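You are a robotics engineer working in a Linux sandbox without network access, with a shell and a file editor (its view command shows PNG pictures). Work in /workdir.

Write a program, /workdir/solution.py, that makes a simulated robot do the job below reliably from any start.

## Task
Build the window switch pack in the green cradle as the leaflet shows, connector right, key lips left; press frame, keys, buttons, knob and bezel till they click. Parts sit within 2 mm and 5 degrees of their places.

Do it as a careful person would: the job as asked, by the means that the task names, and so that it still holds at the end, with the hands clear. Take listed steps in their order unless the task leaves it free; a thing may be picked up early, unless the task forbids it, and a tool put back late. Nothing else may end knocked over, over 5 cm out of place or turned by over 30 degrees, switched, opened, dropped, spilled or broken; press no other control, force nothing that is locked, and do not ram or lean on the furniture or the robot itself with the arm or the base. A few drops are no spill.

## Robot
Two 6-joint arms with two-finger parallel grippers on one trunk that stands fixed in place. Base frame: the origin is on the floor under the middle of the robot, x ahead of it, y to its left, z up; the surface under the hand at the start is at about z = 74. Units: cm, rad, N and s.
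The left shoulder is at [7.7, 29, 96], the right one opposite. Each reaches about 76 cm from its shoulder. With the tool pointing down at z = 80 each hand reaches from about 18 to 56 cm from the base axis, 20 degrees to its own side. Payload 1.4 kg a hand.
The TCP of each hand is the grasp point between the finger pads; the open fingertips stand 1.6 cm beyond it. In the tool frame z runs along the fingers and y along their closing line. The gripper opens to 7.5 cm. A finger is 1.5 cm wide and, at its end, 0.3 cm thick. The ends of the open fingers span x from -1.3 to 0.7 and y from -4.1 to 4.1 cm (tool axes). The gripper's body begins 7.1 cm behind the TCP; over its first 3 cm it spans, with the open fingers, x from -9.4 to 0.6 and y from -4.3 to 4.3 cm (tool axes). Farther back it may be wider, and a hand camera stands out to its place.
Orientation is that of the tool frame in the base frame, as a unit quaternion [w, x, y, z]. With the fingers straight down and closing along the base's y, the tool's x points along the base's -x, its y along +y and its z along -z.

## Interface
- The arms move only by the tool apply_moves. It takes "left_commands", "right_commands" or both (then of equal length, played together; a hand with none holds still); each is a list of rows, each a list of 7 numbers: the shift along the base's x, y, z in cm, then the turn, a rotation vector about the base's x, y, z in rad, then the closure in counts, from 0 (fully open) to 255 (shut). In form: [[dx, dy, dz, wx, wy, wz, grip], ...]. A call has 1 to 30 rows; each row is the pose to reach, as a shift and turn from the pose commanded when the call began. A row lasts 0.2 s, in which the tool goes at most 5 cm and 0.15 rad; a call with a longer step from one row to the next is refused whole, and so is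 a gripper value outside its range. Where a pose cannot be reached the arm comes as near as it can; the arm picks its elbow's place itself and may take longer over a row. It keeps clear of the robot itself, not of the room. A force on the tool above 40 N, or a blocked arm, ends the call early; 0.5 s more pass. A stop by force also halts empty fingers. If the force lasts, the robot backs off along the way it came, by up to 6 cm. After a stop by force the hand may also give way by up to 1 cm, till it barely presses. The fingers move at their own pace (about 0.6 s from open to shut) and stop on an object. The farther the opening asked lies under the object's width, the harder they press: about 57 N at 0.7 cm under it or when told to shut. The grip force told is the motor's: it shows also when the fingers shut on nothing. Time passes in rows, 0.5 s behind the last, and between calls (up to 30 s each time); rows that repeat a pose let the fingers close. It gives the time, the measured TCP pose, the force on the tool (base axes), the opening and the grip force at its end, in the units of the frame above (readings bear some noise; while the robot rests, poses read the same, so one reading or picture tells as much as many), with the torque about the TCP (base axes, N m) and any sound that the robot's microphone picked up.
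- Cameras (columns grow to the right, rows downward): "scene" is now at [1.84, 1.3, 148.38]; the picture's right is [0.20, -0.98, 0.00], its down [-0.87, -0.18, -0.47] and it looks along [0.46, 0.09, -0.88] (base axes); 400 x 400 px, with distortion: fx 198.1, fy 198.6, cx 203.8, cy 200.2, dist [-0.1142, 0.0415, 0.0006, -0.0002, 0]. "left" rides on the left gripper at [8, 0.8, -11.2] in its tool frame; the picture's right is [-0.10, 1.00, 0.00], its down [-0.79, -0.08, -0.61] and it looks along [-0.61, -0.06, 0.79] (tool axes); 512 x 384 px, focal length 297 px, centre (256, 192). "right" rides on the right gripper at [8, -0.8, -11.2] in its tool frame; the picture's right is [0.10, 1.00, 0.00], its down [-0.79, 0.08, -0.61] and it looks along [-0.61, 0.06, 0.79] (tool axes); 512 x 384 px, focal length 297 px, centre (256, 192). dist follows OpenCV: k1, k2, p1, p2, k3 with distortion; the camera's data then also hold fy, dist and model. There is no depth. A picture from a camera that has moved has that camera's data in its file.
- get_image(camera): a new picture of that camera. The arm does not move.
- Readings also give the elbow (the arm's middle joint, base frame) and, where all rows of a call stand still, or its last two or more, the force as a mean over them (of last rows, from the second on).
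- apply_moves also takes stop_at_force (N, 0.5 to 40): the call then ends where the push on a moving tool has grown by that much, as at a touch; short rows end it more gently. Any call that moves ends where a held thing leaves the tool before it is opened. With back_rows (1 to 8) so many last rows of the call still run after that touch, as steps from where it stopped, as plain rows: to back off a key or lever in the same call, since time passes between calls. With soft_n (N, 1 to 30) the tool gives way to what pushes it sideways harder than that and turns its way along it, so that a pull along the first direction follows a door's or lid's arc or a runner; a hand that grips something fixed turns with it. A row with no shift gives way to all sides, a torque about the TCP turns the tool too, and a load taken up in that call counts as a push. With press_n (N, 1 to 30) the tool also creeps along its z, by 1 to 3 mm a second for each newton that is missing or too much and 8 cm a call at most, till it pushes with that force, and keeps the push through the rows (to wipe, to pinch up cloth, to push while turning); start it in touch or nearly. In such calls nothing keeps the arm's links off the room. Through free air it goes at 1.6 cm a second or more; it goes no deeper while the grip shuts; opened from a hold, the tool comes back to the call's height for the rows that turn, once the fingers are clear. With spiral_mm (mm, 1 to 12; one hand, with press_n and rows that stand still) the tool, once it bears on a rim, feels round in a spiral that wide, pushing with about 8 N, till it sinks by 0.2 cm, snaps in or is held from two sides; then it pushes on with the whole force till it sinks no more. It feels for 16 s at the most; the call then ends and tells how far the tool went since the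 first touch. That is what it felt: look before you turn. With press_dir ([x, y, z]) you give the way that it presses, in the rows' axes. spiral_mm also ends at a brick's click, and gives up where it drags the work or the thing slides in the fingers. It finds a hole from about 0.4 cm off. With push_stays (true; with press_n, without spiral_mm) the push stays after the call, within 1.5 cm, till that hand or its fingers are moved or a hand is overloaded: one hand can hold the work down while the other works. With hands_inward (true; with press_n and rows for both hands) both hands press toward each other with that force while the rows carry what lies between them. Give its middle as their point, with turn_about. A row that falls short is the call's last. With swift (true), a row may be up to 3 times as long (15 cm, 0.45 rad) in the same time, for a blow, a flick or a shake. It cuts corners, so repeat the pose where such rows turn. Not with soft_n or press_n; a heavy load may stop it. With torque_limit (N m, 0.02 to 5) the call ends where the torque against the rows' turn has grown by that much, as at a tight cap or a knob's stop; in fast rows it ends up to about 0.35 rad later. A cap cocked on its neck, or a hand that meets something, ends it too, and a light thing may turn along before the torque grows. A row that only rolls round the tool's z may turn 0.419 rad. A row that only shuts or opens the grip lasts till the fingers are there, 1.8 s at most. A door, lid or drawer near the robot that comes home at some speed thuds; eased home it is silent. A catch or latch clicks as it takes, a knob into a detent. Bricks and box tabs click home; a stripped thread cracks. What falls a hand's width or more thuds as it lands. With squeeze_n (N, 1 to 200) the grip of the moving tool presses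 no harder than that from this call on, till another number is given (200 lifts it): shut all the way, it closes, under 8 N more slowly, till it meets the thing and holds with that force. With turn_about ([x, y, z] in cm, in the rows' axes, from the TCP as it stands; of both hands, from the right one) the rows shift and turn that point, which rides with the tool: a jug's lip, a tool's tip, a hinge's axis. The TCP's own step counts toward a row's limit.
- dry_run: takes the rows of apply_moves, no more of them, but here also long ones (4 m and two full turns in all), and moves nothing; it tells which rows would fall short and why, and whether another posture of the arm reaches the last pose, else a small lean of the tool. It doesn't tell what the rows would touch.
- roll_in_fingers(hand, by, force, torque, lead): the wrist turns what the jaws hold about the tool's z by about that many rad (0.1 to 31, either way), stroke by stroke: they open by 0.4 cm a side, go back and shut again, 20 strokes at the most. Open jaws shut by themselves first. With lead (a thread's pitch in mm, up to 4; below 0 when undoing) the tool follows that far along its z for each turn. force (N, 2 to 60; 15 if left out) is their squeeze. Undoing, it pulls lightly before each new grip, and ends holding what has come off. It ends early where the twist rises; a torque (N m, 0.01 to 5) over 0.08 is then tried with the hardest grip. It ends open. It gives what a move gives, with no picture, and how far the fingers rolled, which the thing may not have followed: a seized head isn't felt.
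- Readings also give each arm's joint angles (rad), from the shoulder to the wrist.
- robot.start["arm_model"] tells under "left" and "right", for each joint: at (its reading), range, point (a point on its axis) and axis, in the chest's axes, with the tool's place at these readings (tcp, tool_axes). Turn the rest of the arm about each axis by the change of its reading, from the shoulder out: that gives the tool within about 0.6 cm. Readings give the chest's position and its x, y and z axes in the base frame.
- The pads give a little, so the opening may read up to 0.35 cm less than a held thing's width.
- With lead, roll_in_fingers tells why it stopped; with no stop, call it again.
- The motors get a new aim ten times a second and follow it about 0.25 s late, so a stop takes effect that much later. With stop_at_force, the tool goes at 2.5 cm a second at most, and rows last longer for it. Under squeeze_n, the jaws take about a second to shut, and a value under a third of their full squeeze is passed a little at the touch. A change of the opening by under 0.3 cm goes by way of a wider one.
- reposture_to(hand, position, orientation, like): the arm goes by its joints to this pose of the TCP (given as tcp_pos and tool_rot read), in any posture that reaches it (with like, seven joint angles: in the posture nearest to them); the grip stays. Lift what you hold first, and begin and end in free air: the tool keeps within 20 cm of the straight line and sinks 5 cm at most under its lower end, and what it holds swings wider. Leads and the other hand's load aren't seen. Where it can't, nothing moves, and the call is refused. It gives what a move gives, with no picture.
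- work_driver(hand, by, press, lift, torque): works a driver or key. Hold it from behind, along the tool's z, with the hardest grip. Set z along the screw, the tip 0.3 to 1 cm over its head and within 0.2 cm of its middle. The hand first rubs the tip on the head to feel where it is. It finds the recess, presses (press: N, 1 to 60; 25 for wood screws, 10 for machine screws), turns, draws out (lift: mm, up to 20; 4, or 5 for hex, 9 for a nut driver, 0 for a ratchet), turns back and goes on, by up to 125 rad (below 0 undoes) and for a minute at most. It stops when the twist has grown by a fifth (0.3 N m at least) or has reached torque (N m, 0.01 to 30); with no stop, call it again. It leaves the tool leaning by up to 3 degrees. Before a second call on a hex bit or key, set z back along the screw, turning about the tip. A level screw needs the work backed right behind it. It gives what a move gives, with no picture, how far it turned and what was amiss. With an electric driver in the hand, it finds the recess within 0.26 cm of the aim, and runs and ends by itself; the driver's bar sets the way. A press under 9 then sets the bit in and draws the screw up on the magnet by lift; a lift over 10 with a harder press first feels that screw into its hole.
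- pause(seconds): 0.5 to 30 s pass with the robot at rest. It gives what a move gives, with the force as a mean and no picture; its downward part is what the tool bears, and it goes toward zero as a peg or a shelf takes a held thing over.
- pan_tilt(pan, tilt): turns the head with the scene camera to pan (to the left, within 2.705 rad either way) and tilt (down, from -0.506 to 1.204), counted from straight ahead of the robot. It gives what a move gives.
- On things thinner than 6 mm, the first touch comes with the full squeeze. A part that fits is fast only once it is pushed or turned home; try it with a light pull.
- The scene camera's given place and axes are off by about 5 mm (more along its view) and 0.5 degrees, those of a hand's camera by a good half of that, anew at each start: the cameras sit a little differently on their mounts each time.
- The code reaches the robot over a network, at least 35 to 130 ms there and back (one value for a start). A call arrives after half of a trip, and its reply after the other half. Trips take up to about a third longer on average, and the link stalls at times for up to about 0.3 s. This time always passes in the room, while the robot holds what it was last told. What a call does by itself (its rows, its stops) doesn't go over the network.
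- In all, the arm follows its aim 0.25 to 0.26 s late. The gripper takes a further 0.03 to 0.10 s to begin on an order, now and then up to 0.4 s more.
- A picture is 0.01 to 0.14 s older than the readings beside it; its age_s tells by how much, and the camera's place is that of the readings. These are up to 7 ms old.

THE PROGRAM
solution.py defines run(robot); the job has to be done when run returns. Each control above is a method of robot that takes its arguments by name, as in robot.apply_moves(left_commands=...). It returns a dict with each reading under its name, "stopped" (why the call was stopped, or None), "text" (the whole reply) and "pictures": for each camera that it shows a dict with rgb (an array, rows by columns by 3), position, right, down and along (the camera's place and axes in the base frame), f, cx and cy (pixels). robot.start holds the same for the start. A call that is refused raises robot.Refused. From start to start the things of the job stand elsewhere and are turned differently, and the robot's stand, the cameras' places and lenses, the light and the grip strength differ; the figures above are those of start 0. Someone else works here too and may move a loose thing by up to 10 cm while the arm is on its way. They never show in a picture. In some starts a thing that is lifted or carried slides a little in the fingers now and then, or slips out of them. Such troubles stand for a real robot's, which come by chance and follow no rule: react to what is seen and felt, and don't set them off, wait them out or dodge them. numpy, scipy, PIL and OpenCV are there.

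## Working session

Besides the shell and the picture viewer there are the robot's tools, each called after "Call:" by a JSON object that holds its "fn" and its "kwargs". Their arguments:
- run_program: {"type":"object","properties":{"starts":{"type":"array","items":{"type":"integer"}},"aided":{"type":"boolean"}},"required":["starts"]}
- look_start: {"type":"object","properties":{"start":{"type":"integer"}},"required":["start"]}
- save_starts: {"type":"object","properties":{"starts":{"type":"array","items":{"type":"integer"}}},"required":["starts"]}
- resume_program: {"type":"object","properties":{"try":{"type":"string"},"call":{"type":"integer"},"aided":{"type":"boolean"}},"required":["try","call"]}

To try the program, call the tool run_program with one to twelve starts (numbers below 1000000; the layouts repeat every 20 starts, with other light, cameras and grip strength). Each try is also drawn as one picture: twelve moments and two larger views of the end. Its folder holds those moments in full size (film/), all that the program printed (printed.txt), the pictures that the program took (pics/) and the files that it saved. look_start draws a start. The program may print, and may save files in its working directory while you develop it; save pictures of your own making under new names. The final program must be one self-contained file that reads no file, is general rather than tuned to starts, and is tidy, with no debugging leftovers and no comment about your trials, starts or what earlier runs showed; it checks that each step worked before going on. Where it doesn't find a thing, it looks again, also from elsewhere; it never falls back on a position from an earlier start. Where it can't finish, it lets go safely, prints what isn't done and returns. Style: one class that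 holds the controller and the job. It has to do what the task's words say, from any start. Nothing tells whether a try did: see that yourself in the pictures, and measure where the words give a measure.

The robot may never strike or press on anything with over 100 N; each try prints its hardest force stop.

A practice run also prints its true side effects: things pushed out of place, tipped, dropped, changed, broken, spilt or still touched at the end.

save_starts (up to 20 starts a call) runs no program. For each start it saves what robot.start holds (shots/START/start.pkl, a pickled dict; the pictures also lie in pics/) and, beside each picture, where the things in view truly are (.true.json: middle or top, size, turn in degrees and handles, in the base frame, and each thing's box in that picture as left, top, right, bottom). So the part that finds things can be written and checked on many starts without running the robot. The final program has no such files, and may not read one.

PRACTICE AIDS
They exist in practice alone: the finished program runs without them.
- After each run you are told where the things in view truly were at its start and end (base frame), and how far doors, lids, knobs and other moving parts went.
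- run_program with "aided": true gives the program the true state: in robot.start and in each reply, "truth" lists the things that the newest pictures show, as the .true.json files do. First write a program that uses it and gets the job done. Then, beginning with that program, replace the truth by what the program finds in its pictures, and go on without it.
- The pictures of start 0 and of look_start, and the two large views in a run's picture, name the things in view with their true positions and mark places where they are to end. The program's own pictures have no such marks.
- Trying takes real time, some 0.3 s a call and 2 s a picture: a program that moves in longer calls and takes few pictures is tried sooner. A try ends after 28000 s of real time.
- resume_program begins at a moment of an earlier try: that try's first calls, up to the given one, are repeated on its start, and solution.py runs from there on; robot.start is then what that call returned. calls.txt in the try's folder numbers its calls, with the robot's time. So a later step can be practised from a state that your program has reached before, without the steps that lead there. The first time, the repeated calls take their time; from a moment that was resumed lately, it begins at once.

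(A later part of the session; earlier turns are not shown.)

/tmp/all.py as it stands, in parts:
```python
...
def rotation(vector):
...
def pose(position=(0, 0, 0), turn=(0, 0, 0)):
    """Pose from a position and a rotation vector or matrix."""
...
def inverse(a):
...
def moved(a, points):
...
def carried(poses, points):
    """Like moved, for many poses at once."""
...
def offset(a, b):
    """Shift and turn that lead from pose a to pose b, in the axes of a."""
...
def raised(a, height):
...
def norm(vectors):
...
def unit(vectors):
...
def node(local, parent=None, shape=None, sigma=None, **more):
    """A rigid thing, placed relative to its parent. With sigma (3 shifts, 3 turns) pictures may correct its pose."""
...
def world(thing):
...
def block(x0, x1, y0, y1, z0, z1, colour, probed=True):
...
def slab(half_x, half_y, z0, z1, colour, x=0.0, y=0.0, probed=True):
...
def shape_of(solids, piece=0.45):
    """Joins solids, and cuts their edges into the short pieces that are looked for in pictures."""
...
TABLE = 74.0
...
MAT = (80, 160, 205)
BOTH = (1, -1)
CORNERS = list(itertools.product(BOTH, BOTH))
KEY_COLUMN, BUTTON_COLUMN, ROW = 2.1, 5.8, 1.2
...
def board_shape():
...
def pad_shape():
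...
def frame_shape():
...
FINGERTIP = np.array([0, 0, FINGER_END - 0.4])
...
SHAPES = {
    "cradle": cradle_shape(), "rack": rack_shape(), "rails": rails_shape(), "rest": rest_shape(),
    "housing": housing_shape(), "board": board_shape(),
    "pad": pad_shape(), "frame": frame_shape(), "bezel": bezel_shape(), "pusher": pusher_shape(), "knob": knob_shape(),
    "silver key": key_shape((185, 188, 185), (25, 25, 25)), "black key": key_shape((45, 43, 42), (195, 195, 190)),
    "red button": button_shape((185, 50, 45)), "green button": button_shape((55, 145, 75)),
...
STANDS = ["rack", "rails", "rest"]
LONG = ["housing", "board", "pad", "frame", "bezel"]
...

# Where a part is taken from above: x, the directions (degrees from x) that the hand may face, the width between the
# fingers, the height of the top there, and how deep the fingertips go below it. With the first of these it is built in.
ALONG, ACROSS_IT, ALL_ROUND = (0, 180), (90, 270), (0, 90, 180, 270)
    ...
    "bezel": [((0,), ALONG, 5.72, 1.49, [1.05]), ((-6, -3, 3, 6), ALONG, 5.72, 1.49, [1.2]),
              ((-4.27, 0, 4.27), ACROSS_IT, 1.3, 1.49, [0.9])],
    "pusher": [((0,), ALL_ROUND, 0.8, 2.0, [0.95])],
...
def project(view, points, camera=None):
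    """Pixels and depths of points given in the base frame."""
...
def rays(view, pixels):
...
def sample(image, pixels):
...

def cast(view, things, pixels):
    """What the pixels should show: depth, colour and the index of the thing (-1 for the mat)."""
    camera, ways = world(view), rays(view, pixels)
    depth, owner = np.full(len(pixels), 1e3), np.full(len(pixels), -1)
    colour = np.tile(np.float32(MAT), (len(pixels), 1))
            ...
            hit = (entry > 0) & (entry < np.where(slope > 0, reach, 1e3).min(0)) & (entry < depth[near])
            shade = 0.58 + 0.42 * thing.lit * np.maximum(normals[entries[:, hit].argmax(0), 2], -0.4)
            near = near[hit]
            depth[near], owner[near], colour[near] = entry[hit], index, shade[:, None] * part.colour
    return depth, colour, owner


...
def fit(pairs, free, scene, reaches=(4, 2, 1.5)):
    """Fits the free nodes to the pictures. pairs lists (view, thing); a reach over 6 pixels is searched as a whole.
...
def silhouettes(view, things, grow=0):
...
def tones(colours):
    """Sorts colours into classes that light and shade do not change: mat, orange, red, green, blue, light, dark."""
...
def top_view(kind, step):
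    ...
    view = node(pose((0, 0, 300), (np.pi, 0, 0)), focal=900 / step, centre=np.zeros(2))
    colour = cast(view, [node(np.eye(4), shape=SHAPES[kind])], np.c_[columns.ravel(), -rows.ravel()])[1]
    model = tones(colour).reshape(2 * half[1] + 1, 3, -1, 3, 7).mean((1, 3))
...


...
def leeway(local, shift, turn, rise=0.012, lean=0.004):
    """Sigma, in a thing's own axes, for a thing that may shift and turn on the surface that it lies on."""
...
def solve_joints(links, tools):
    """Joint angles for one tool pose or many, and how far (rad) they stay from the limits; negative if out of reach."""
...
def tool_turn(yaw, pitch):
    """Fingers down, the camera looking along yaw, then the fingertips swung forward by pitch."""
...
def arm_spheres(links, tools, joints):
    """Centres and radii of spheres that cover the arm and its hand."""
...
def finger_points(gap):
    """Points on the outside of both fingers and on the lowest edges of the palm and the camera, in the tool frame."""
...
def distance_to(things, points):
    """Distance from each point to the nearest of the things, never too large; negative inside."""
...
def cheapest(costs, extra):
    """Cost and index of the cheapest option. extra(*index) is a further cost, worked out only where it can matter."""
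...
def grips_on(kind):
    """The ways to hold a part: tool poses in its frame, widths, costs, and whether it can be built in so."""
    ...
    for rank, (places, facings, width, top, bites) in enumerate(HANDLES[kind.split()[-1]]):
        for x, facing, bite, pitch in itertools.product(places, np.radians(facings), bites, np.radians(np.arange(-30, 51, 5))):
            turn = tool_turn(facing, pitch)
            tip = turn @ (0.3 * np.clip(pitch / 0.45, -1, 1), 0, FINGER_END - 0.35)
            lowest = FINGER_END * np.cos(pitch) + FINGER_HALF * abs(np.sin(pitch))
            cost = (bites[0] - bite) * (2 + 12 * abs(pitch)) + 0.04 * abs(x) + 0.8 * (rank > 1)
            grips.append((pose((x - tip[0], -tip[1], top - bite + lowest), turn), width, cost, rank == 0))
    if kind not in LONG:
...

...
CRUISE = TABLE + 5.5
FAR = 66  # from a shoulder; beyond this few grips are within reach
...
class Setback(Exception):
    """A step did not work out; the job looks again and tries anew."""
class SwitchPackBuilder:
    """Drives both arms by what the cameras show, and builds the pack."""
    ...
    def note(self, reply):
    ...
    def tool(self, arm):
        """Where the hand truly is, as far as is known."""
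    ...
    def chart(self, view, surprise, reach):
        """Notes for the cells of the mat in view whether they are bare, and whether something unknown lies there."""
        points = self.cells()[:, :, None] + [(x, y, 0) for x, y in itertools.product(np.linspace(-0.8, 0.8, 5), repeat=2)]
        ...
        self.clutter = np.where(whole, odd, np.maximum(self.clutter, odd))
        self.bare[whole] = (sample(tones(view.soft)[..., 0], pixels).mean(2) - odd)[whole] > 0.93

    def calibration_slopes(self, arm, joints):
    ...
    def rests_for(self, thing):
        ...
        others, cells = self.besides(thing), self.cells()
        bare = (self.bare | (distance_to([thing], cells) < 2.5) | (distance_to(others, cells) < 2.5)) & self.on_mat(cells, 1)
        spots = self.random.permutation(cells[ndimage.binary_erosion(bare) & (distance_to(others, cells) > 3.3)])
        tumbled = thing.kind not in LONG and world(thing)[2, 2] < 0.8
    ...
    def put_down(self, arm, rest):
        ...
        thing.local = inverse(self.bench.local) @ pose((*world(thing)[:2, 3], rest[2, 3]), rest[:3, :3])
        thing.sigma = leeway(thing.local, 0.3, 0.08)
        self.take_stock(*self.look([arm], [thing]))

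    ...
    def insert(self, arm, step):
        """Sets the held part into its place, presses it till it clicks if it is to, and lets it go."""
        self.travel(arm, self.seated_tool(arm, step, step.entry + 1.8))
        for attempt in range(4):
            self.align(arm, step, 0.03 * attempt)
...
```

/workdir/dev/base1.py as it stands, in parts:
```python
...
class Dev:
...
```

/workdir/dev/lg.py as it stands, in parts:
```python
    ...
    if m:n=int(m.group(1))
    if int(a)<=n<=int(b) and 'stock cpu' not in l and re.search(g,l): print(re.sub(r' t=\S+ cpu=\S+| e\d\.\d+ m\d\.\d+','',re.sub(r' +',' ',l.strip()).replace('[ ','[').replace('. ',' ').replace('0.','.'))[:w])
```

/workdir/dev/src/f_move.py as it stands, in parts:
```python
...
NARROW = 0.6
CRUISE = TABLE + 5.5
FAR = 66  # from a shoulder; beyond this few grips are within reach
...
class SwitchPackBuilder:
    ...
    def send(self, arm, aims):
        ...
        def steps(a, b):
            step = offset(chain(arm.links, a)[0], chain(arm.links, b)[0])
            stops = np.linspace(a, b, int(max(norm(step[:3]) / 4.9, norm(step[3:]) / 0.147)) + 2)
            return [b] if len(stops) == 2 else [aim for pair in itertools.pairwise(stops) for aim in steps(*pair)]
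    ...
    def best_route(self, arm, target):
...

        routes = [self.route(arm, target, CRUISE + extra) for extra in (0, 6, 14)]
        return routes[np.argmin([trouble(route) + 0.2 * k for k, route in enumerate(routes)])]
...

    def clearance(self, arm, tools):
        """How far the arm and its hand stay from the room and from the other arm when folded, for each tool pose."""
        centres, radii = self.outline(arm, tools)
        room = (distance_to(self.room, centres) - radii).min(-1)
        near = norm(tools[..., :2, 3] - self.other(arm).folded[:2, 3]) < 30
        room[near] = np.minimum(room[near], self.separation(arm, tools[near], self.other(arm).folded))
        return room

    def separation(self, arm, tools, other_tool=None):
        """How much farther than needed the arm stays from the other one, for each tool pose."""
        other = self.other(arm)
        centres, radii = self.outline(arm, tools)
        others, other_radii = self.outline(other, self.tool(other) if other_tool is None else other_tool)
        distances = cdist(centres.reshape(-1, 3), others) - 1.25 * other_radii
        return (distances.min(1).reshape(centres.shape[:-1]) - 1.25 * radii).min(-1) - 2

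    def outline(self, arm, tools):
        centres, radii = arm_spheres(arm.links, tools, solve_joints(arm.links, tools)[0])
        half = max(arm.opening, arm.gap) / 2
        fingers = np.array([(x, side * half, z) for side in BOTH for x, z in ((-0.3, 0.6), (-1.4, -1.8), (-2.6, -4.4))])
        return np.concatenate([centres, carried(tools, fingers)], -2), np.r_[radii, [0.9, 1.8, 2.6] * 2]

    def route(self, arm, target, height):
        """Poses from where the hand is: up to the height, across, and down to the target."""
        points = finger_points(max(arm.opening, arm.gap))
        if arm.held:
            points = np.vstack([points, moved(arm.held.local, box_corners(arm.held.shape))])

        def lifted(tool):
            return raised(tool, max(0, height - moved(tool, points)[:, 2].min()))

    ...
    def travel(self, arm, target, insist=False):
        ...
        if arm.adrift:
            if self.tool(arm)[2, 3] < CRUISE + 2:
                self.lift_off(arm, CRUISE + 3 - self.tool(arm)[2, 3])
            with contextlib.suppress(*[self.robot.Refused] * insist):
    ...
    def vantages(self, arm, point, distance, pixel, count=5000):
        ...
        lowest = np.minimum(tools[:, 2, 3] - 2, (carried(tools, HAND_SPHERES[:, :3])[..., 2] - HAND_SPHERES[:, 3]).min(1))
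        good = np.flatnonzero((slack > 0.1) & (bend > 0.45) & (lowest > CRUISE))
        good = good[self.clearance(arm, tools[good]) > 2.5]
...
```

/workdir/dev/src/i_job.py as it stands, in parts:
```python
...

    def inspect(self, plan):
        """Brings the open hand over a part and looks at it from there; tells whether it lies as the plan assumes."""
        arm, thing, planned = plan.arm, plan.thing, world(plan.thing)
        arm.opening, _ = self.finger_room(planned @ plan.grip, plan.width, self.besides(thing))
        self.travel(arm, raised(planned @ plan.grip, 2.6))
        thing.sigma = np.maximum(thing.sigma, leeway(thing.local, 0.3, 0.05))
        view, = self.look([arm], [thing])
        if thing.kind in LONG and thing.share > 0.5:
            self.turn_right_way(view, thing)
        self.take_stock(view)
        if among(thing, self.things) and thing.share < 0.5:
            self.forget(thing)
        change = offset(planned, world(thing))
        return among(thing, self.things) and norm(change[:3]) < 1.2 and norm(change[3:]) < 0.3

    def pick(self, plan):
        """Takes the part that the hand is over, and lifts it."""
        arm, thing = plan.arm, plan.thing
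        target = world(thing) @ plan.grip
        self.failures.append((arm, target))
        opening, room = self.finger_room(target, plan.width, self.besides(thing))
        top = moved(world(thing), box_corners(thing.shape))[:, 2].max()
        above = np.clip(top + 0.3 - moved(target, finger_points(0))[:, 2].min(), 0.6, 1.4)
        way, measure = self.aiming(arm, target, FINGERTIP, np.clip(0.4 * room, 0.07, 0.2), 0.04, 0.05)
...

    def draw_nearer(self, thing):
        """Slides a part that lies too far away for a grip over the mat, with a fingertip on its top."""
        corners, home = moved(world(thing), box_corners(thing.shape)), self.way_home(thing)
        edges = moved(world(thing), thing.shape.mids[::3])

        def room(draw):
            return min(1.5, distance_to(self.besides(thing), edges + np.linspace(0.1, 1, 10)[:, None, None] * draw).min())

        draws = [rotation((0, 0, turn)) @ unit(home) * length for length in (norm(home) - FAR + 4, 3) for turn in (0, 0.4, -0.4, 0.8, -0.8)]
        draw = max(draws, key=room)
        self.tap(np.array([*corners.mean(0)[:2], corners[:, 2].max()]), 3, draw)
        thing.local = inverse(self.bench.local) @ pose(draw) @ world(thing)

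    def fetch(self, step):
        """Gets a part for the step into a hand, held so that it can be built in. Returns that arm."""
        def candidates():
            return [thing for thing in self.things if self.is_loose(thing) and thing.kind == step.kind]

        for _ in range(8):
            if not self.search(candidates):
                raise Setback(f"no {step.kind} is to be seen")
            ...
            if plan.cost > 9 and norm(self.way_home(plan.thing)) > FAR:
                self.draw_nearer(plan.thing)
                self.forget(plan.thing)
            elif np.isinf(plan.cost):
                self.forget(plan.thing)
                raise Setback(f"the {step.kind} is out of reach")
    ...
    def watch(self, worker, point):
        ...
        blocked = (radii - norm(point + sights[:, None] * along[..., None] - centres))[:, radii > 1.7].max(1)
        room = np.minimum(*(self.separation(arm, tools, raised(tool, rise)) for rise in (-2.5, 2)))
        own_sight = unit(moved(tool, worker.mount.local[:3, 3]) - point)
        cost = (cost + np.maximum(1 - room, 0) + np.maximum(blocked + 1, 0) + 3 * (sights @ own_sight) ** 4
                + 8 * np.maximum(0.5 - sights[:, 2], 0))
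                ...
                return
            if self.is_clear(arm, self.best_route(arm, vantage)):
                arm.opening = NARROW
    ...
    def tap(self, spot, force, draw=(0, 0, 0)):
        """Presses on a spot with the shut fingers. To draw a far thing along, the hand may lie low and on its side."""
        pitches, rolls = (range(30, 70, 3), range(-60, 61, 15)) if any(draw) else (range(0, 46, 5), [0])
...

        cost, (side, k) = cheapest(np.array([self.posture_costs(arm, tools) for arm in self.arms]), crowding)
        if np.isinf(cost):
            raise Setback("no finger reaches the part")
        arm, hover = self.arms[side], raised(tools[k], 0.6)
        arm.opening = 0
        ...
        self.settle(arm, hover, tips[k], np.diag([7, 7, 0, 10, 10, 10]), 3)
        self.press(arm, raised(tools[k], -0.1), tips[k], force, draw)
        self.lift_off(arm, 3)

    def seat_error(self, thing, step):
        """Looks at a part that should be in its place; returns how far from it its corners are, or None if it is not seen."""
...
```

```bash
cd /workdir/dev; cat > oor.py <<'EOF'
"oor.py run starts: calls that fell short"
from lib import *
for s in sys.argv[2:]:
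    C=[c for c in calls(rundir(sys.argv[1],s),False) if c[0]!='mark']
    class R: start=C[0][2]
    b=SwitchPackBuilder(R)
    for c in C[1:]:
        if c[0]=='get_image': continue
        old=[b.tool(a) for a in b.arms];b.note(c[2])
        for k,v in c[2].items():
            if 'out of reach' in k:
                i=int('right' in k[:6]);a=b.arms[i];T=b.tool(a);cs,r=b.outline(a,T);rows=c[1][a.name+'_commands']
                print(s,c[2]['n'],a.name[0],str(v)[-75:],'|',T[:3,3].round(),'goal',(old[i][:3,3]+rows[-1][:3]).round(),a.joints.round(1),'sep%.1f chest%.1f'%(b.separation(a,T),(distance_to(b.room,cs)-r).min()))
EOF
python oor.py 17 0 1 8; grep -m1 "! 823" /workdir/runs/017_start8/log.txt
```

```text
0 779 l w 6 (row 6: the arm would meet the other arm; short by 1.1 cm and 0.07 rad) | [44. 27. 94.] goal [ 26.  31. 101.] [-0.1  0.5  1.4  1.3  1.4  1. ] sep-0.9 chest5.7
0 782 l w 1 (row 1: the arm would meet the other arm; short by 1.4 cm and 0.07 rad) | [44. 27. 94.] goal [ 26.  31. 101.] [-0.1  0.5  1.4  1.3  1.4  0.9] sep-1.0 chest5.7
1 925 l  (row 6: the arm would meet the robot's body; short by 1.7 cm and 0.07 rad) | [20. 22. 94.] goal [19. 20. 92.] [ 0.5 -0.5  2.3  1.1  1.5 -0.1] sep34.3 chest5.7
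8 282 l ow 3 (row 3: the arm would meet the other arm; short by 1.0 cm and 0.0 rad) | [47.  9. 79.] goal [48.  9. 83.] [ 0.6  0.9  1.4  0.9  1.6 -1.7] sep0.2 chest5.7
8 284 l  1 (row 1: the arm would meet the other arm; short by 2.3 cm and 0.035 rad) | [47.  9. 80.] goal [48.  9. 84.] [ 0.6  0.9  1.4  0.9  1.6 -1.7] sep0.2 chest5.7
8 823 l (row 7: the arm would meet the robot's body; short by 2.1 cm and 0.087 rad) | [18. 23. 95.] goal [15. 21. 93.] [ 0.5 -0.6  2.3  1.2  1.5 -0.1] sep35.3 chest5.7
8 837 l row 12: the arm would meet the robot's body; short by 0.7 cm and 0.035 rad) | [12. 16. 93.] goal [12. 17. 93.] [ 1.1 -0.4  2.3  1.1  1.5 -0. ] sep27.4 chest5.7
8 898 l row 12: the arm would meet the robot's body; short by 0.4 cm and 0.035 rad) | [13. 14. 91.] goal [12. 14. 90.] [ 1.1 -0.3  2.4  0.9  1.5  0.1] sep26.2 chest3.6
8 922 l row 12: the arm would meet the robot's body; short by 0.6 cm and 0.052 rad) | [15. 16. 92.] goal [14. 16. 92.] [ 1.  -0.4  2.4  1.   1.5 -0. ] sep19.0 chest5.1
8 928 l (row 8: the arm would meet the robot's body; short by 1.1 cm and 0.035 rad) | [18. 19. 92.] goal [16. 21. 91.] [ 0.7 -0.4  2.4  1.   1.5  0.1] sep18.7 chest5.2
8 942 l row 11: the arm would meet the robot's body; short by 0.7 cm and 0.052 rad) | [13. 15. 91.] goal [12. 15. 90.] [ 1.1 -0.3  2.4  1.   1.5  0. ] sep26.6 chest3.8
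8 958 l (row 8: the arm would meet the robot's body; short by 1.2 cm and 0.087 rad) | [15. 15. 90.] goal [13. 17. 90.] [ 1.  -0.3  2.4  0.9  1.5  0.1] sep28.1 chest3.6
8 969 l (row 12: the arm would meet the robot's body; short by 0.7 cm and 0.07 rad) | [15. 15. 91.] goal [13. 15. 91.] [ 1.  -0.4  2.4  1.   1.5 -0.1] sep27.8 chest4.3
   ! 823 apply_moves {'left hand out of reach, approached as far as the arm can': "row 7 (row 7: the arm would meet the robot's body; short by 2.1 cm and 0.087 rad)"}
```

```bash
cd /workdir/dev; python lg.py 17 8 746 980 60 'view|new|PRINT' | sed 's/view //; s/PRINT.*/!/; s/eft//; s/ight//' | tr '\n' ' '; cat > t.py <<'EOF'
from lib import *
C=calls(rundir(17,8),False);P=np.array([19.7,7.3,74.7])
for c in C:
    if c[0]=='mark' and c[1]['tag']=='stock':
        m=c[1];px,d=project(Record(focal=297,centre=np.array([256,192])),P,m['cams'][0])
        if d>0 and 0<px[0]<512 and 0<px[1]<288: print(m['n'],px.round(),d.round(),end='; ')
print(m['mat'],moved(inverse(m['bench']),P))
EOF
python t.py
```

```text
[-22 -19.] l [-28 -23.] l [3 2.] l [15 2.] r [-28 17.] l [-28 -13.] r [-6 18.] l [4 3.] l [-20 -24.] r + new blue button@[-2.8 -21.9 0 ]81/0 s1.00x32 e.70 m1.62 [-24 -19.] l + new blue button@[-2.8 -21.9 0 ]80/0 s.83x24 e.88 m1.88 [-24 -19.] l + new blue button@[-2.8 -21.9 0 ]80/0 s.77x24 e.88 m1.81 [-22 -19.] l [-28 -23.] l [-20 3.] l [-18 -24.] r + new blue button@[-2.8 -21.9 0 ]84/0 s.75x24 e.80 m1.59 [-22 -18.] l + new blue button@[-2.7 -21.9 0 ]81/0 s.79x20 e.86 m1.71 [-24 -18.] l + new blue button@[-2.8 -21.9 0 ]82/0 s.71x24 e.91 m1.78 [-22 -18.] l [-28 -22.] l [-6 -.] r [5 -4.] r ! [-20 18.] l [-17 -24.] r + new blue button@[-2.8 -21.9 0 ]82/0 s1.00x32 e.68 m1.51 [-21 -18.] l ! [-25 -14.] l + new blue button@[-2.8 -21.9 0 ]84/0 s.98x26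 e.78 m1.73 [-23 -18.] l [-15 -18.] l [-27 -22.] l + new blue button@[-2.7 -21.9 0 ]83/0 s.99x32 e.58 m1.39 [-23 -18.] l [-15 -18.] l [-27 -22.] l [24 19.] r [-19 -24.] r + new blue button@[-2.8 -21.9 0 ]83/0 s.79x24 e.83 m1.69 [-21 -18.] l + new blue button@[-2.8 -21.9 0 ]83/0 s.76x24 e.90 m1.83 [-21 -18.] l [-27 -22.] l [-19 -24.] r [-27 -14.] l + new blue button@[-2.8 -21.9 0 ]85/0 s.99x24 e.75 m1.61 [-23 -18.] l + new blue button@[-2.8 -21.9 0 ]83/0 s.79x24 e.89 m1.86 [-21 -18.] l ! [-15 -14.] l + new blue button@[-2.8 -21.9 0 ]84/0 s.88x24 e.83 m1.87 [-21 -18.] l [-27 -22.] l [-17 -24.] r + new blue button@[-2.8 -21.9 -0 ]81/0 s1.00x32 e.71 m1.76 [-21 -18.] l [11 -17.] r ! [-15 -16.] l ! [-14 12.] l [-19 -24.] r + new blue button@[-2.8 -21.9 0 ]82/0 s.99x32 e.69 m1.67 [-21 -18.] l ! [-15 -14.] l + new blue button@[-2.8 -21.9 0 ]81/0 s.96x24 e.82 m1.95 [-21 -18.] l + new blue button@[-2.8 -21.9 0 ]82/0 s.73x20 e.91 m1.82 [-21 -18.] l ! [-15 -16.] l + new blue button@[-2.7 -21.9 0 ]83/0 s.93x24 e.82 m1.90 [-21 -18.] l ! ! 20 [444. 180.] 27.0; 53 [168. 285.] 41.0; 71 [167. 274.] 42.0; 139 [69. 46.] 25.0; 141 [ 18. 138.] 17.0; 171 [165. 154.] 18.0; 185 [ 37. 168.] 19.0; 187 [ 10. 138.] 17.0; 243 [316.  33.] 14.0; 394 [446. 198.] 23.0; 453 [449. 111.] 17.0; 456 [ 71. 145.] 18.0; 748 [254. 168.] 18.0; 752 [240.  90.] 28.0; 754 [303. 136.] 32.0; 775 [248. 114.] 32.0; 778 [249. 173.] 18.0; 781 [217. 115.] 30.0; 783 [255. 171.] 18.0; 786 [218.  77.] 28.0; 788 [254. 172.] 18.0; 791 [233.  87.] 27.0; 793 [287. 133.] 33.0; 797 [269. 128.] 30.0; 800 [255. 175.] 18.0; 803 [222.  90.] 28.0; 805 [255. 170.] 18.0; 808 [229. 110.] 28.0; 810 [253. 172.] 18.0; 813 [229.  80.] 26.0; 815 [305. 138.] 31.0; 828 [ 32. 284.] 38.0; 830 [263. 123.] 31.0; 833 [249. 169.] 18.0; 836 [229.  64.] 28.0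; 842 [187. 132.] 29.0; 844 [253. 174.] 18.0; 847 [238. 111.] 30.0; 849 [201.  39.] 24.0; 851 [303.  92.] 28.0; 854 [251. 169.] 18.0; 857 [232. 121.] 28.0; 859 [216.  33.] 25.0; 861 [305.  94.] 28.0; 868 [238.  81.] 29.0; 871 [251. 169.] 18.0; 874 [218.  73.] 27.0; 876 [253. 170.] 18.0; 879 [240.  86.] 27.0; 881 [286. 148.] 32.0; 884 [249. 106.] 34.0; 886 [194. 157.] 31.0; 888 [253. 174.] 18.0; 892 [216.  98.] 27.0; 894 [253. 169.] 18.0; 897 [241.  76.] 29.0; 903 [204. 145.] 31.0; 905 [252. 171.] 18.0; 908 [227.  90.] 29.0; 910 [294. 140.] 31.0; 913 [266.  92.] 33.0; 915 [254. 169.] 18.0; 919 [237.  91.] 28.0; 927 [249.   2.] 25.0; 933 [ 72. 265.] 38.0; 935 [252. 122.] 31.0; 938 [254. 169.] 18.0; 941 [230.  76.] 30.0; 947 [204. 140.] 29.0; 949 [252. 172.] 18.0; 952 [223.  72.] 27.0; 954 [254. 171.] 18.0; 957 [228.  67.] 28.0; 963 [200. 115.] 28.0; 965 [253. 171.] 18.0; 968 [234.  79.] 29.0; [[-32.5 -25.5]
 [ 40.   43.5]] [-20.32 -21.28   0.7 ]
```

```bash
cd /workdir/dev; sed -i "s/.replace('0\.','\.')//; s/print(re.sub(r' t=/print(re.sub(r'(?<![0-9])0(?=[.][0-9])| t=/" lg.py; python lg.py 17 8 775 783 110 'plan|look'; S=380 python show.py 17 8 778:blue:5+ 778:blue:2 783:blue:2+ 748:x
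```

```text
look#775 r[1 .2 0 -.1 -0 0 ]
plan blue button@[-20.8 -21.9 0 ]81/0 s1.00x32 ('left', -20, 3.1, True)
look#778 l[-1.4 -.3 -.2 -0 -0 0 ] *blu.19
look#781 l[-.9 .1 .3 -.1 -.2 .1]
plan blue button@[-20.8 -21.9 0 ]80/0 s.83x24 ('left', -20, 3.1, True)
look#783 l[-1.1 -.3 -.2 -0 -.1 0 ] *blu.33
```

View /tmp/m.png

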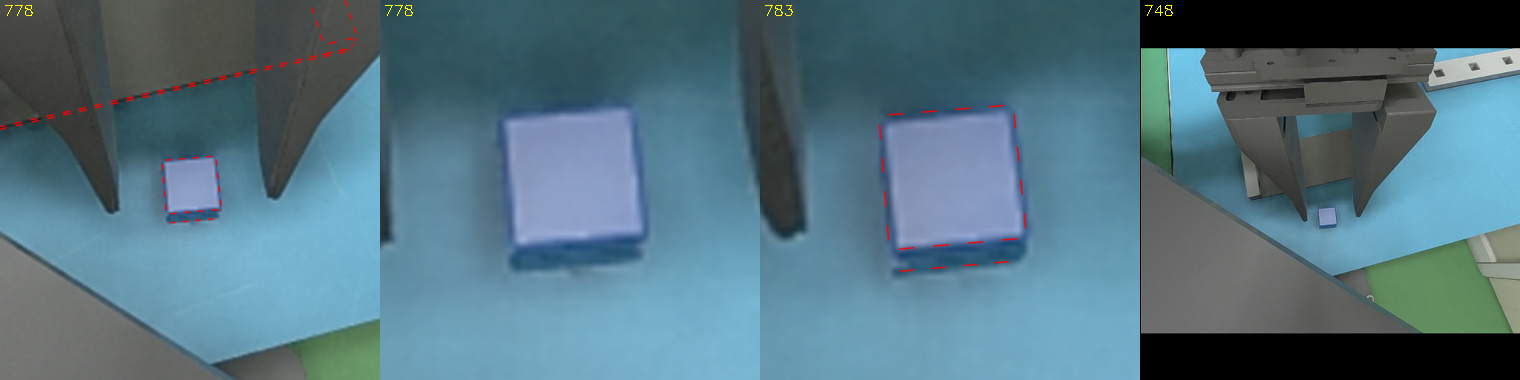

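```bash
cd /workdir/dev; cat > t.py <<'EOF'
from lib import *
ims=[]
for run,s in ((17,0),(17,1),(17,4),(17,8),(17,11),(17,13),(16,9),(15,10)):
    im=np.full((300,300,3),60,np.uint8);cv2.circle(im,(150,150),100,(120,120,120));cv2.circle(im,(150,150),2,(255,255,255))
    def near(m): return any(('button' in t['kind'] or t['kind'] in('board','black key')) and t['count']>10 and unit(c[:3,3]-t['pose'][:3,3])[2]>.75 for t in m['things'] for c in m['cams'])
    for m,V,things,scene in looks(run,s,near):
        for t in things:
            if not('button' in t.kind or t.kind in('board','black key')) or t.t['count']<10 or t.t['share']<.15: continue
            P=moved(t.local,[(x,0,.16) for x in(-6,-3.5,0,3.5,6)] if t.kind=='board' else [(.1,.5,1.7)] if 'key' in t.kind else [(0,0,1.47)])
            for v in V:
                px,d=project(v,P);ok=(sample(v.usable,px)>.99)&(d>0)&(d<32)
                if not ok.any(): continue
                ok&=cast(v,[t]+[x for x in scene if x is not t],px)[2]==0
                for p,c in zip(P[ok],sample(v.soft,px)[ok]):
                    w=unit(v.local[:3,3]-p);g=np.clip((c.min()-40)/110,0,1)
                    cv2.circle(im,(int(150-200*w[1]),int(150-200*w[0])),3,tuple(map(int,cv2.applyColorMap(np.uint8([[g*255]]),cv2.COLORMAP_JET)[0,0])),-1)
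    cv2.putText(im,str(s),(3,15),0,.5,(0,255,255));ims.append(im)
cv2.imwrite('/tmp/m.png',np.vstack([np.hstack(ims[:4]),np.hstack(ims[4:])]))
EOF
python t.py
```

```text
(no output)
```

View /tmp/m.png

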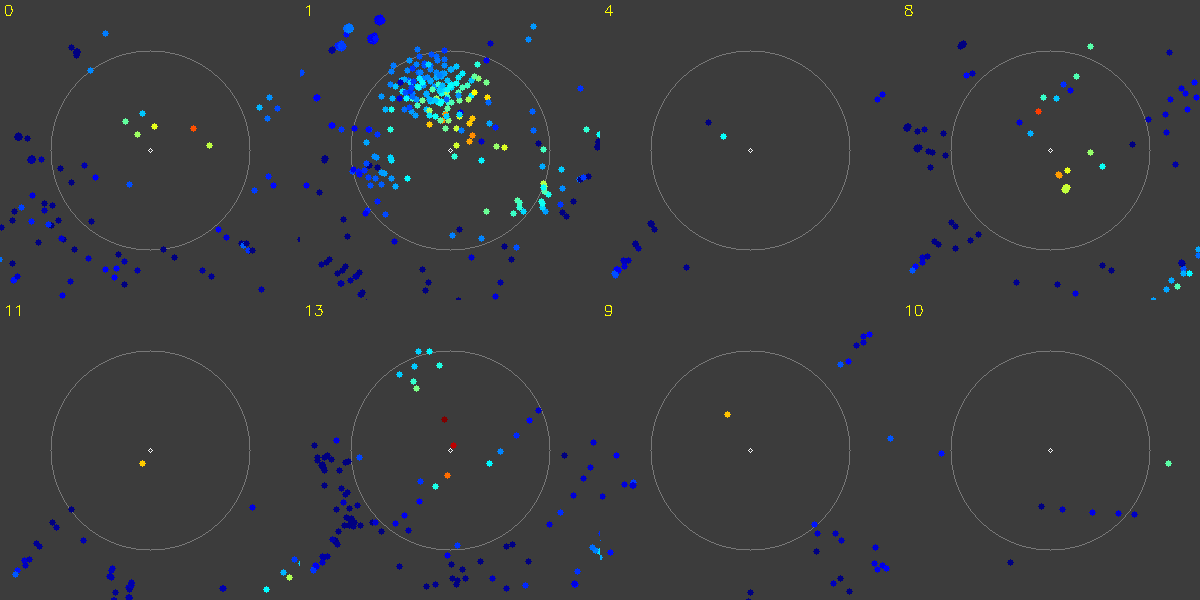

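```bash
cd /workdir/dev; python - <<'EOF'
from ed import *
sub('c','''            shade = 0.58 + 0.42 * thing.lit * np.maximum(normals[entries[:, hit].argmax(0), 2], -0.4)
            near = near[hit]
            depth[near], owner[near], colour[near] = entry[hit], index, shade[:, None] * part.colour
''','''            near, upward = near[hit], thing.lit * normals[entries[:, hit].argmax(0), 2:]
            shade = 0.58 + 0.42 * np.maximum(upward, -0.4)
            depth[near], owner[near] = entry[hit], index
            colour[near] = np.hypot(shade * part.colour, sheen[near] * (upward > 0.9))
''')
sub('c','''def cast(view, things, pixels):
    """What the pixels should show: depth, colour and the index of the thing (-1 for the mat)."""
    camera, ways = world(view), rays(view, pixels)
''','''def cast(view, things, pixels, gloss=110):
    """What the pixels should show: depth, colour and the index of the thing (-1 for the mat).

    Seen from straight above, top faces mirror the light.
    """
    camera, ways = world(view), rays(view, pixels)
    sheen = gloss * np.maximum(-unit(ways)[:, 2:], 0) ** 8
''')
sub('d','np.c_[columns.ravel(), -rows.ravel()])[1]','np.c_[columns.ravel(), -rows.ravel()], 0)[1]')
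s=open(path('c')).read().replace('GLARE','BLOOM');open(path('c'),'w').write(s)
put('b','''
def bezel_shape(on_mat):
    grey = (95, 95, 98)
    solids = [slab(0.61, 2.2, 1.25, 1.49, grey)] + [slab(7.5, 2.66, 0, 0.01, np.multiply(MAT, 0.4), probed=False)] * on_mat
    for s in BOTH:
        solids += [block(s * 3.59, s * 4.98, -2.2, 2.2, 1.25, 1.49, grey),
                   block(s * 6.61, s * 7.79, -2.2, 2.2, 1.25, 1.49, grey),
                   block(-7.79, 7.79, s * 2.2, s * 2.86, 1.25, 1.49, grey),
                   block(-7.79, 7.79, s * 2.66, s * 2.86, 0, 1.25, grey),
                   block(s * 7.5, s * 7.79, -2.66, 2.66, 0, 1.25, grey)]
    solids += [block(sx * 4.98, sx * 6.61, sy * 2.04, sy * 2.2, 1.25, 1.49, grey) for sx, sy in CORNERS]
    return shape_of(solids)
''')
sub('b','''"board": board_shape(),
    "pad": pad_shape(), "frame": frame_shape(), "bezel": bezel_shape(), "pusher"''','''"board": board_shape(), "pad": pad_shape(), "frame": frame_shape(),
    "bezel": bezel_shape(True), "lifted bezel": bezel_shape(False), "pusher"''')
sub('i','''        self.travel(arm, self.seated_tool(arm, step, step.entry + 1.8))
''','''        arm.held.shape = SHAPES.get("lifted " + step.kind, arm.held.shape)
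        self.travel(arm, self.seated_tool(arm, step, step.entry + 1.8))
''')
sub('i','''        thing.sigma = leeway(thing.local, 0.3, 0.08)
''','''        thing.shape, thing.sigma = SHAPES[thing.kind], leeway(thing.local, 0.3, 0.08)
''')
EOF
cat > t.py <<'EOF'
from lib import *
import lib,collections
D=[];k=[0]
def steep(t,c): return t['count']>20 and unit(c[:3,3]-t['pose'][:3,3])[2]>.9
def some(m): return any(steep(t,c) for t in m['things'] for c in m['cams']) and m['n']<(800 if s==8 else 560)
for s in (0,1,4,8,11):
    for m,V,things,scene in looks(17,s,some):
        for v in V: D+=[(v,t,scene) for t in things if steep(t.t,v.local) and t.t['share']>.15]
out=collections.defaultdict(lambda:collections.defaultdict(list))
for g in (0,80,110,140):
    cast.__defaults__=(g,)
    for v,t,sc in D:
        x=node(t.local,None,t.shape,[.05]*3+[.01]*3);x.lit=t.lit;o=[y for y in sc if y is not t]
        r=fit([(v,x)],[x],o,(2,1.5))
        if r.count[0]>=15: out[t.kind][g].append(r.share[0])
for kd,o in out.items(): print(f'{kd:13}',len(o[0]),*[f"{n}:{min(a):.2f}/{np.percentile(a,15):.2f}/{np.mean(a):.2f}".replace('0.','.') for n,a in o.items()])
EOF
python t.py
```

```text
cradle        40 0:.86/.91/.94 80:.86/.91/.94 110:.87/.91/.94 140:.88/.91/.94
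housing       16 0:.82/.84/.90 80:.72/.73/.87 110:.60/.64/.83 140:.59/.70/.84
silver key    26 0:.59/.63/.77 80:.60/.64/.77 110:.60/.64/.77 140:.59/.64/.78
black key     26 0:.63/.81/.91 80:.64/.76/.87 110:.63/.74/.85 140:.61/.73/.84
rack          11 0:.98/.98/.99 80:.98/.98/.99 110:.98/.98/.99 140:.98/.98/.99
rails         14 0:.99/.99/.99 80:.97/.99/.99 110:.93/.99/.99 140:.87/.98/.98
green button  2 0:.78/.80/.87 80:.74/.77/.84 110:.72/.75/.83 140:.69/.73/.81
pad           2 0:.69/.71/.74 80:.73/.74/.77 110:.76/.77/.79 140:.80/.81/.81
red button    2 0:.69/.74/.85 80:.67/.72/.84 110:.67/.72/.83 140:.67/.72/.83
pusher        39 0:.74/.85/.91 80:.77/.85/.92 110:.82/.85/.92 140:.80/.85/.92
blue button   5 0:.45/.46/.75 80:.49/.51/.76 110:.52/.54/.76 140:.48/.51/.74
frame         26 0:.68/.82/.88 80:.68/.82/.88 110:.69/.82/.88 140:.69/.80/.87
knob          5 0:.73/.85/.91 80:.74/.82/.90 110:.75/.80/.88 140:.76/.78/.86
rest          10 0:.40/.98/.93 80:.38/.99/.93 110:.39/.98/.93 140:.36/.97/.93
board         3 0:.52/.53/.68 80:.47/.48/.66 110:.46/.48/.66 140:.46/.49/.67
bezel         1 0:.96/.96/.96 80:.97/.97/.97 110:.98/.98/.98 140:.98/.98/.98
```

```bash
cd /workdir/dev; python - <<'EOF'
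from ed import *
old=open('bak/r16/c_vis.py').read();a,b=span(old,'cast','');put('c',old[a:b])
sub('d','np.c_[columns.ravel(), -rows.ravel()], 0)[1]','np.c_[columns.ravel(), -rows.ravel()])[1]')
put('i','''
    def inspect(self, plan):
        """Brings the open hand over a part and looks at it from there; tells whether it lies as the plan assumes.

        Glare may spoil that look, so less is asked of a part that has been found anew where it was doubted.
        """
        arm, thing, planned = plan.arm, plan.thing, world(plan.thing)
        target = planned @ plan.grip
        arm.opening, _ = self.finger_room(target, plan.width, self.besides(thing))
        self.travel(arm, raised(target, 2.6))
        thing.sigma = np.maximum(thing.sigma, leeway(thing.local, 0.3, 0.05))
        view, = self.look([arm], [thing])
        found_anew = any(norm((tool - target)[:3, 3]) < 1.5 for _, tool in self.failures)
        present = thing.share > (0.15 if found_anew else 0.5)
        if thing.kind in LONG and thing.share > 0.5:
            self.turn_right_way(view, thing)
        if not present:
            self.failures.append((arm, target))
            self.forget(thing, view)
        self.take_stock(view, thing)
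        change = offset(planned, world(thing))
        return present and norm(change[:3]) < 1.2 and norm(change[3:]) < 0.3
''')
put('g','''
    def take_stock(self, view, spared=None):
        """Forgets the things that the picture does not show where they were, and looks for those not known."""
        for thing in self.besides(spared):
            if (thing.share < 0.4 and thing.count >= 14 and self.is_loose(thing)
                    or thing.share < 0.3 and thing.count >= 60 and thing.kind in STANDS):
                self.forget(thing, view)
        self.spot_large(view, LONG + STANDS[:1])
        self.spot_large(view, STANDS[1:])
        self.chart(view, self.spot_small(view), 45)

    def forget(self, thing, *views):
        """Drops a thing from the map and from what views expect; the next search begins around where it was."""
        near = self.nearness(world(thing)[:3, 3], 11)
        self.promise, self.clutter = np.maximum(self.promise, 1.5 * near), np.maximum(self.clutter, 0.1 * near)
        self.things = self.besides(thing)
        for view in views:
            view.scene = [other for other in view.scene if other is not thing]
''')
put('f','''
    def clearance(self, arm, tools):
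        """How far the arm stays from the room, from its own shoulder and from the folded other arm, for each tool pose."""
        centres, radii = self.outline(arm, tools)
        camera = carried(tools, arm.mount.local[None, :3, 3])
        room = np.minimum((distance_to(self.room, centres) - radii).min(-1), norm(centres[..., -4:, :] - camera).min(-1) - 9)
        near = norm(tools[..., :2, 3] - self.other(arm).folded[:2, 3]) < 30
        room[near] = np.minimum(room[near], self.separation(arm, tools[near], self.other(arm).folded))
        return room

    def outline(self, arm, tools):
        """Centres and radii of spheres that cover the arm, from the fingers to the upper arm."""
        centres, radii = arm_spheres(arm.links, tools, solve_joints(arm.links, tools)[0])
        half = max(arm.opening, arm.gap) / 2
        fingers = np.array([(x, side * half, z) for side in BOTH for x, z in ((-0.3, 0.6), (-1.4, -1.8), (-2.6, -4.4))])
        return np.concatenate([carried(tools, fingers), centres], -2), np.r_[[0.9, 1.8, 2.6] * 2, radii]

    def is_clear(self, arm, target):
        """Whether the route to a pose keeps off the other arm, or at least comes no nearer to it."""
        separation = self.separation(arm, self.best_route(arm, target))
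        return separation.min() > min(separation[0] - 0.5, 0.7)

    def withdraw(self, arm):
        """Folds the arm back in front of its shoulder; the other arm goes first if it is in the way."""
        other = self.other(arm)
        if norm(arm.folded[:3, 3] - self.tool(arm)[:3, 3]) > 3:
            if not self.is_clear(arm, arm.folded) and self.is_clear(other, other.folded):
                self.travel(other, other.folded, insist=True)
            self.travel(arm, arm.folded, insist=True)
''')
sub('i','self.is_clear(arm, self.best_route(arm, vantage))','self.is_clear(arm, vantage)')
sub('i','for rise in (-2.5, 2)))','for rise in (-2.5, 0, 3)), axis=0)');sub('i','room = np.minimum(*(self.separation','room = np.min(list(self.separation')
sub('i','room = np.min(list(self.separation(arm, tools, raised(tool, rise)) for rise in (-2.5, 0, 3)), axis=0)','room = np.min([self.separation(arm, tools, raised(tool, rise)) for rise in (-2.5, 3)], axis=0)')
sub('i','cost + np.maximum(1 - room, 0) +','cost + np.maximum(2 - room, 0) ** 2 +')
sub('f','CRUISE = TABLE + 5.5','CLEAR, CRUISE = TABLE + 5.5, TABLE + 8  # heights that are safe at rest and on the move')
sub('f','(lowest > CRUISE)','(lowest > CLEAR)')
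sub('f','''< CRUISE + 2:
                self.lift_off(arm, CRUISE + 3 -''','''< CRUISE:
                self.lift_off(arm, CRUISE + 1 -''')
sub('f','for extra in (0, 6, 14)','for extra in (0, 5, 12)')
sub('f','norm(step[3:]) / 0.147))','norm(step[3:]) / 0.147, np.abs(b - a).max() / 0.2))')
# hook
put('i','''
    def draw_nearer(self, thing):
        """Slides a part that lies too far away for a grip over the mat, with a fingertip behind it or in a window."""
        middle, outward = moved(world(thing), (thing.shape.low + thing.shape.high) / 2), -unit(self.way_home(thing))
        edges = moved(world(thing), thing.shape.mids)
        in_line = edges[np.abs(np.cross(edges - middle, outward)[:, 2]) < 0.5]
        spots = [middle + outward * (((in_line - middle) @ outward).max() + beyond) for beyond in (1, 0.6, 0.3)]
        if thing.kind == "bezel":
            spots = sorted(moved(world(thing), [(side * KEY_COLUMN, 0, 0) for side in BOTH]), key=outward.dot)

        def room(draw):
            return min(1.5, distance_to(self.besides(thing), edges + np.linspace(0.1, 1, 10)[:, None, None] * draw).min())

        draws = [rotation((0, 0, turn)) @ outward * -length
                 for length in (norm(self.way_home(thing)) - FAR + 5, 4) for turn in (0, 0.3, -0.3)]
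        for spot in spots:
            if self.tap(np.array([*spot[:2], edges[:, 2].max()]), 3.5, max(draws, key=room)):
                return
        raise Setback(f"the {thing.kind} is out of reach")
''')
sub('i','''            raise Setback("no finger reaches the part")
''','''            return False
''')
sub('i','''        self.press(arm, raised(tools[k], -0.1), tips[k], force, draw)
        self.lift_off(arm, 3)
''','''        self.press(arm, raised(tools[k], -0.1), tips[k], force, draw)
        self.glide(arm, raised(self.tool(arm), 1.5) @ pose((0, 0, -1.5)))
        return True
''')
sub('i','''        cost, (side, k) = cheapest(np.array([self.posture_costs(arm, tools) for arm in self.arms]), crowding)
''','''        flatness = 8 * any(draw) * (1 + turns[:, 2, 2])
        cost, (side, k) = cheapest(np.array([self.posture_costs(arm, tools) + flatness for arm in self.arms]), crowding)
''')
sub('i','''"""Presses on a spot with the shut fingers. To draw a far thing along, the hand may lie low and on its side."""''','''"""Presses on a spot with the shut fingers, and tells whether it was within reach.

        To draw a far thing along, the hand may lie low and on its side.
        """''')
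sub('i','''                self.draw_nearer(plan.thing)
                self.forget(plan.thing)
''','''                self.forget(plan.thing)
                self.draw_nearer(plan.thing)
''')
EOF
cat > t.py <<'EOF'
from lib import *
# camera-to-shoulder distances at the body stops and at all other rests
for s in (1,8):
    C=[c for c in calls(rundir(17,s),False) if c[0]!='mark']
    class R: start=C[0][2]
    b=SwitchPackBuilder(R);bad=[];ok=[]
    for c in C[1:]:
        if c[0]=='get_image': continue
        b.note(c[2]);a=b.arms[0];T=b.tool(a);cs,r=b.outline(a,T);d=norm(cs[-4:]-moved(T,a.mount.local[:3,3]))
        (bad if any("robot's body" in str(v) for v in c[2].values() if isinstance(v,str)) else ok).append((d.min().round(1).item(),int(d.argmin())))
    print(bad,sorted(set(ok))[:8],b.clearance(a,a.folded[None]))
EOF
python t.py
```

```text
[(8.5, 1)] [(8.5, 1), (8.6, 1), (12.9, 2), (13.0, 2), (13.1, 2), (13.2, 2), (13.3, 2), (13.4, 2)] [4.12]
[(7.2, 1), (8.1, 1), (8.7, 0), (8.9, 1), (8.9, 0), (9.0, 0), (8.6, 0), (8.9, 0)] [(7.3, 1), (8.1, 1), (8.6, 0), (8.7, 0), (8.8, 0), (8.9, 0), (8.9, 1), (9.0, 1)] [4.18]
```

```bash
cd /workdir/dev; python - <<'EOF'
from ed import *
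sub('f','camera).min(-1) - 9)','camera).min(-1) - 9.5)')
sub('g','''        self.bare[whole] = (sample(tones(view.soft)[..., 0], pixels).mean(2) - odd)[whole] > 0.93
''','''        known = silhouettes(view, [thing for thing in self.things if not self.is_loose(thing) or thing.local[2, 3] < 0.3
                                   or thing.kind not in LONG], 2)
        self.bare[whole] = (sample(np.maximum(tones(view.soft)[..., 0], known), pixels).mean(2) - odd)[whole] > 0.93
''')
sub('g','whether they are bare, and whether something unknown lies there."""','whether they are bare but for known things, and whether something else lies there."""')
sub('h','''        bare = (self.bare | (distance_to([thing], cells) < 2.5) | (distance_to(others, cells) < 2.5)) & self.on_mat(cells, 1)
''','''        bare = self.bare & self.on_mat(cells, 1)
''')
sub('b','''((-4.27, 0, 4.27), ACROSS_IT, 1.3, 1.49, [0.9])],''','''(list(itertools.product((-4.28, 0, 4.28), (-1.2, 0, 1.2))), ACROSS_IT, 1.3, 1.49, [0.7])],''')
sub('b','# Where a part is taken from above: x, the','# Where a part is taken from above: x or (x, y), the')
sub('e','''        for x, facing, bite, pitch in itertools.product(places, np.radians(facings), bites, np.radians(np.arange(-30, 51, 5))):
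            turn = tool_turn(facing, pitch)
''','''        for place, facing, bite, pitch in itertools.product(places, np.radians(facings), bites, np.radians(np.arange(-30, 51, 5))):
            (x, y), turn = np.append(place, 0)[:2], tool_turn(facing, pitch)
''')
sub('e','(x - tip[0], -tip[1], top','(x - tip[0], y - tip[1], top')
sub('e','0.04 * abs(x) +','0.04 * abs(x) + abs(y) +')
EOF
cat > t.py <<'EOF'
from lib import *
g=grips_on('bezel');t=node(np.eye(4),shape=SHAPES['lifted bezel'])
for T,w in zip(g.tools,g.widths):
    if w<2 and abs(T[0,3])<1 and T[1,0]<0 and round(np.degrees(np.arcsin(-T[2,0])))in(-20,0,30,50): print(moved(T,FINGERTIP),round(np.degrees(np.arcsin(-T[2,0]))),distance_to([t],moved(T,finger_points(w+.9))).min().round(2))
EOF
python t.py
```

```text
[-0.   -1.4   1.39] -20 0.05
[ 0.   -1.2   1.19] 0 0.35
[ 0.   -0.97  1.46] 30 0.43
[ 0.   -1.05  1.55] 50 0.14
[-0.   -0.2   1.39] -20 0.49
[0.   0.   1.19] 0 0.49
[0.   0.23 1.46] 30 0.49
[0.   0.15 1.55] 50 0.49
[-0.    1.    1.39] -20 -0.07
[0.   1.2  1.19] 0 0.06
[0.   1.43 1.46] 30 0.0
[0.   1.35 1.55] 50 0.3
```

```bash
cd /workdir/dev; python pl.py 0 4 15 13; cat > e14.py <<'EOF'
def run(robot):
    t=Tap(robot); b=Dev2(t)
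    try:
        b.get_ready()
        b.search(lambda: not set(b.missing())&{'silver key','black key','blue button','bezel'})
        for k in range(7):
            far=[x for x in b.things if b.is_loose(x) and norm(b.way_home(x))>67]
            if not far: break
            x=far[0];L('=====',x.kind,t.n,t.t);builtins.print(desc(x),norm(b.way_home(x)).round(1));b.forget(x)
            try: b.draw_nearer(x)
            except Setback as e: builtins.print(e)
            b.search(lambda: x.kind not in b.missing(),6)
    except Exception: L(traceback.format_exc()); builtins.print('EXC',len(b.built))
EOF
cat src/*.py tap.py e13.py e14.py > ../solution.py
```

```text
0 [51.  7.] fra:l-0l15(5.0,26) sil:r50l30(4.8,64) bez:NONE(0.0,71) 4s
4 [54. 11.] bez:l50l30l35(18.6,71) bla:r50l25(5.3,66) 3s
15 [53. 10.] sil:r50l25(4.8,62) blu:l45l35(5.1,55) bez:l45l25(3.7,70) 3s
13 [49.  7.] fra:l5(3.9,26) bla:l50l25(5.8,68) red:l20(4.1,39) blu:l50l30(3.6,63) 4s
```

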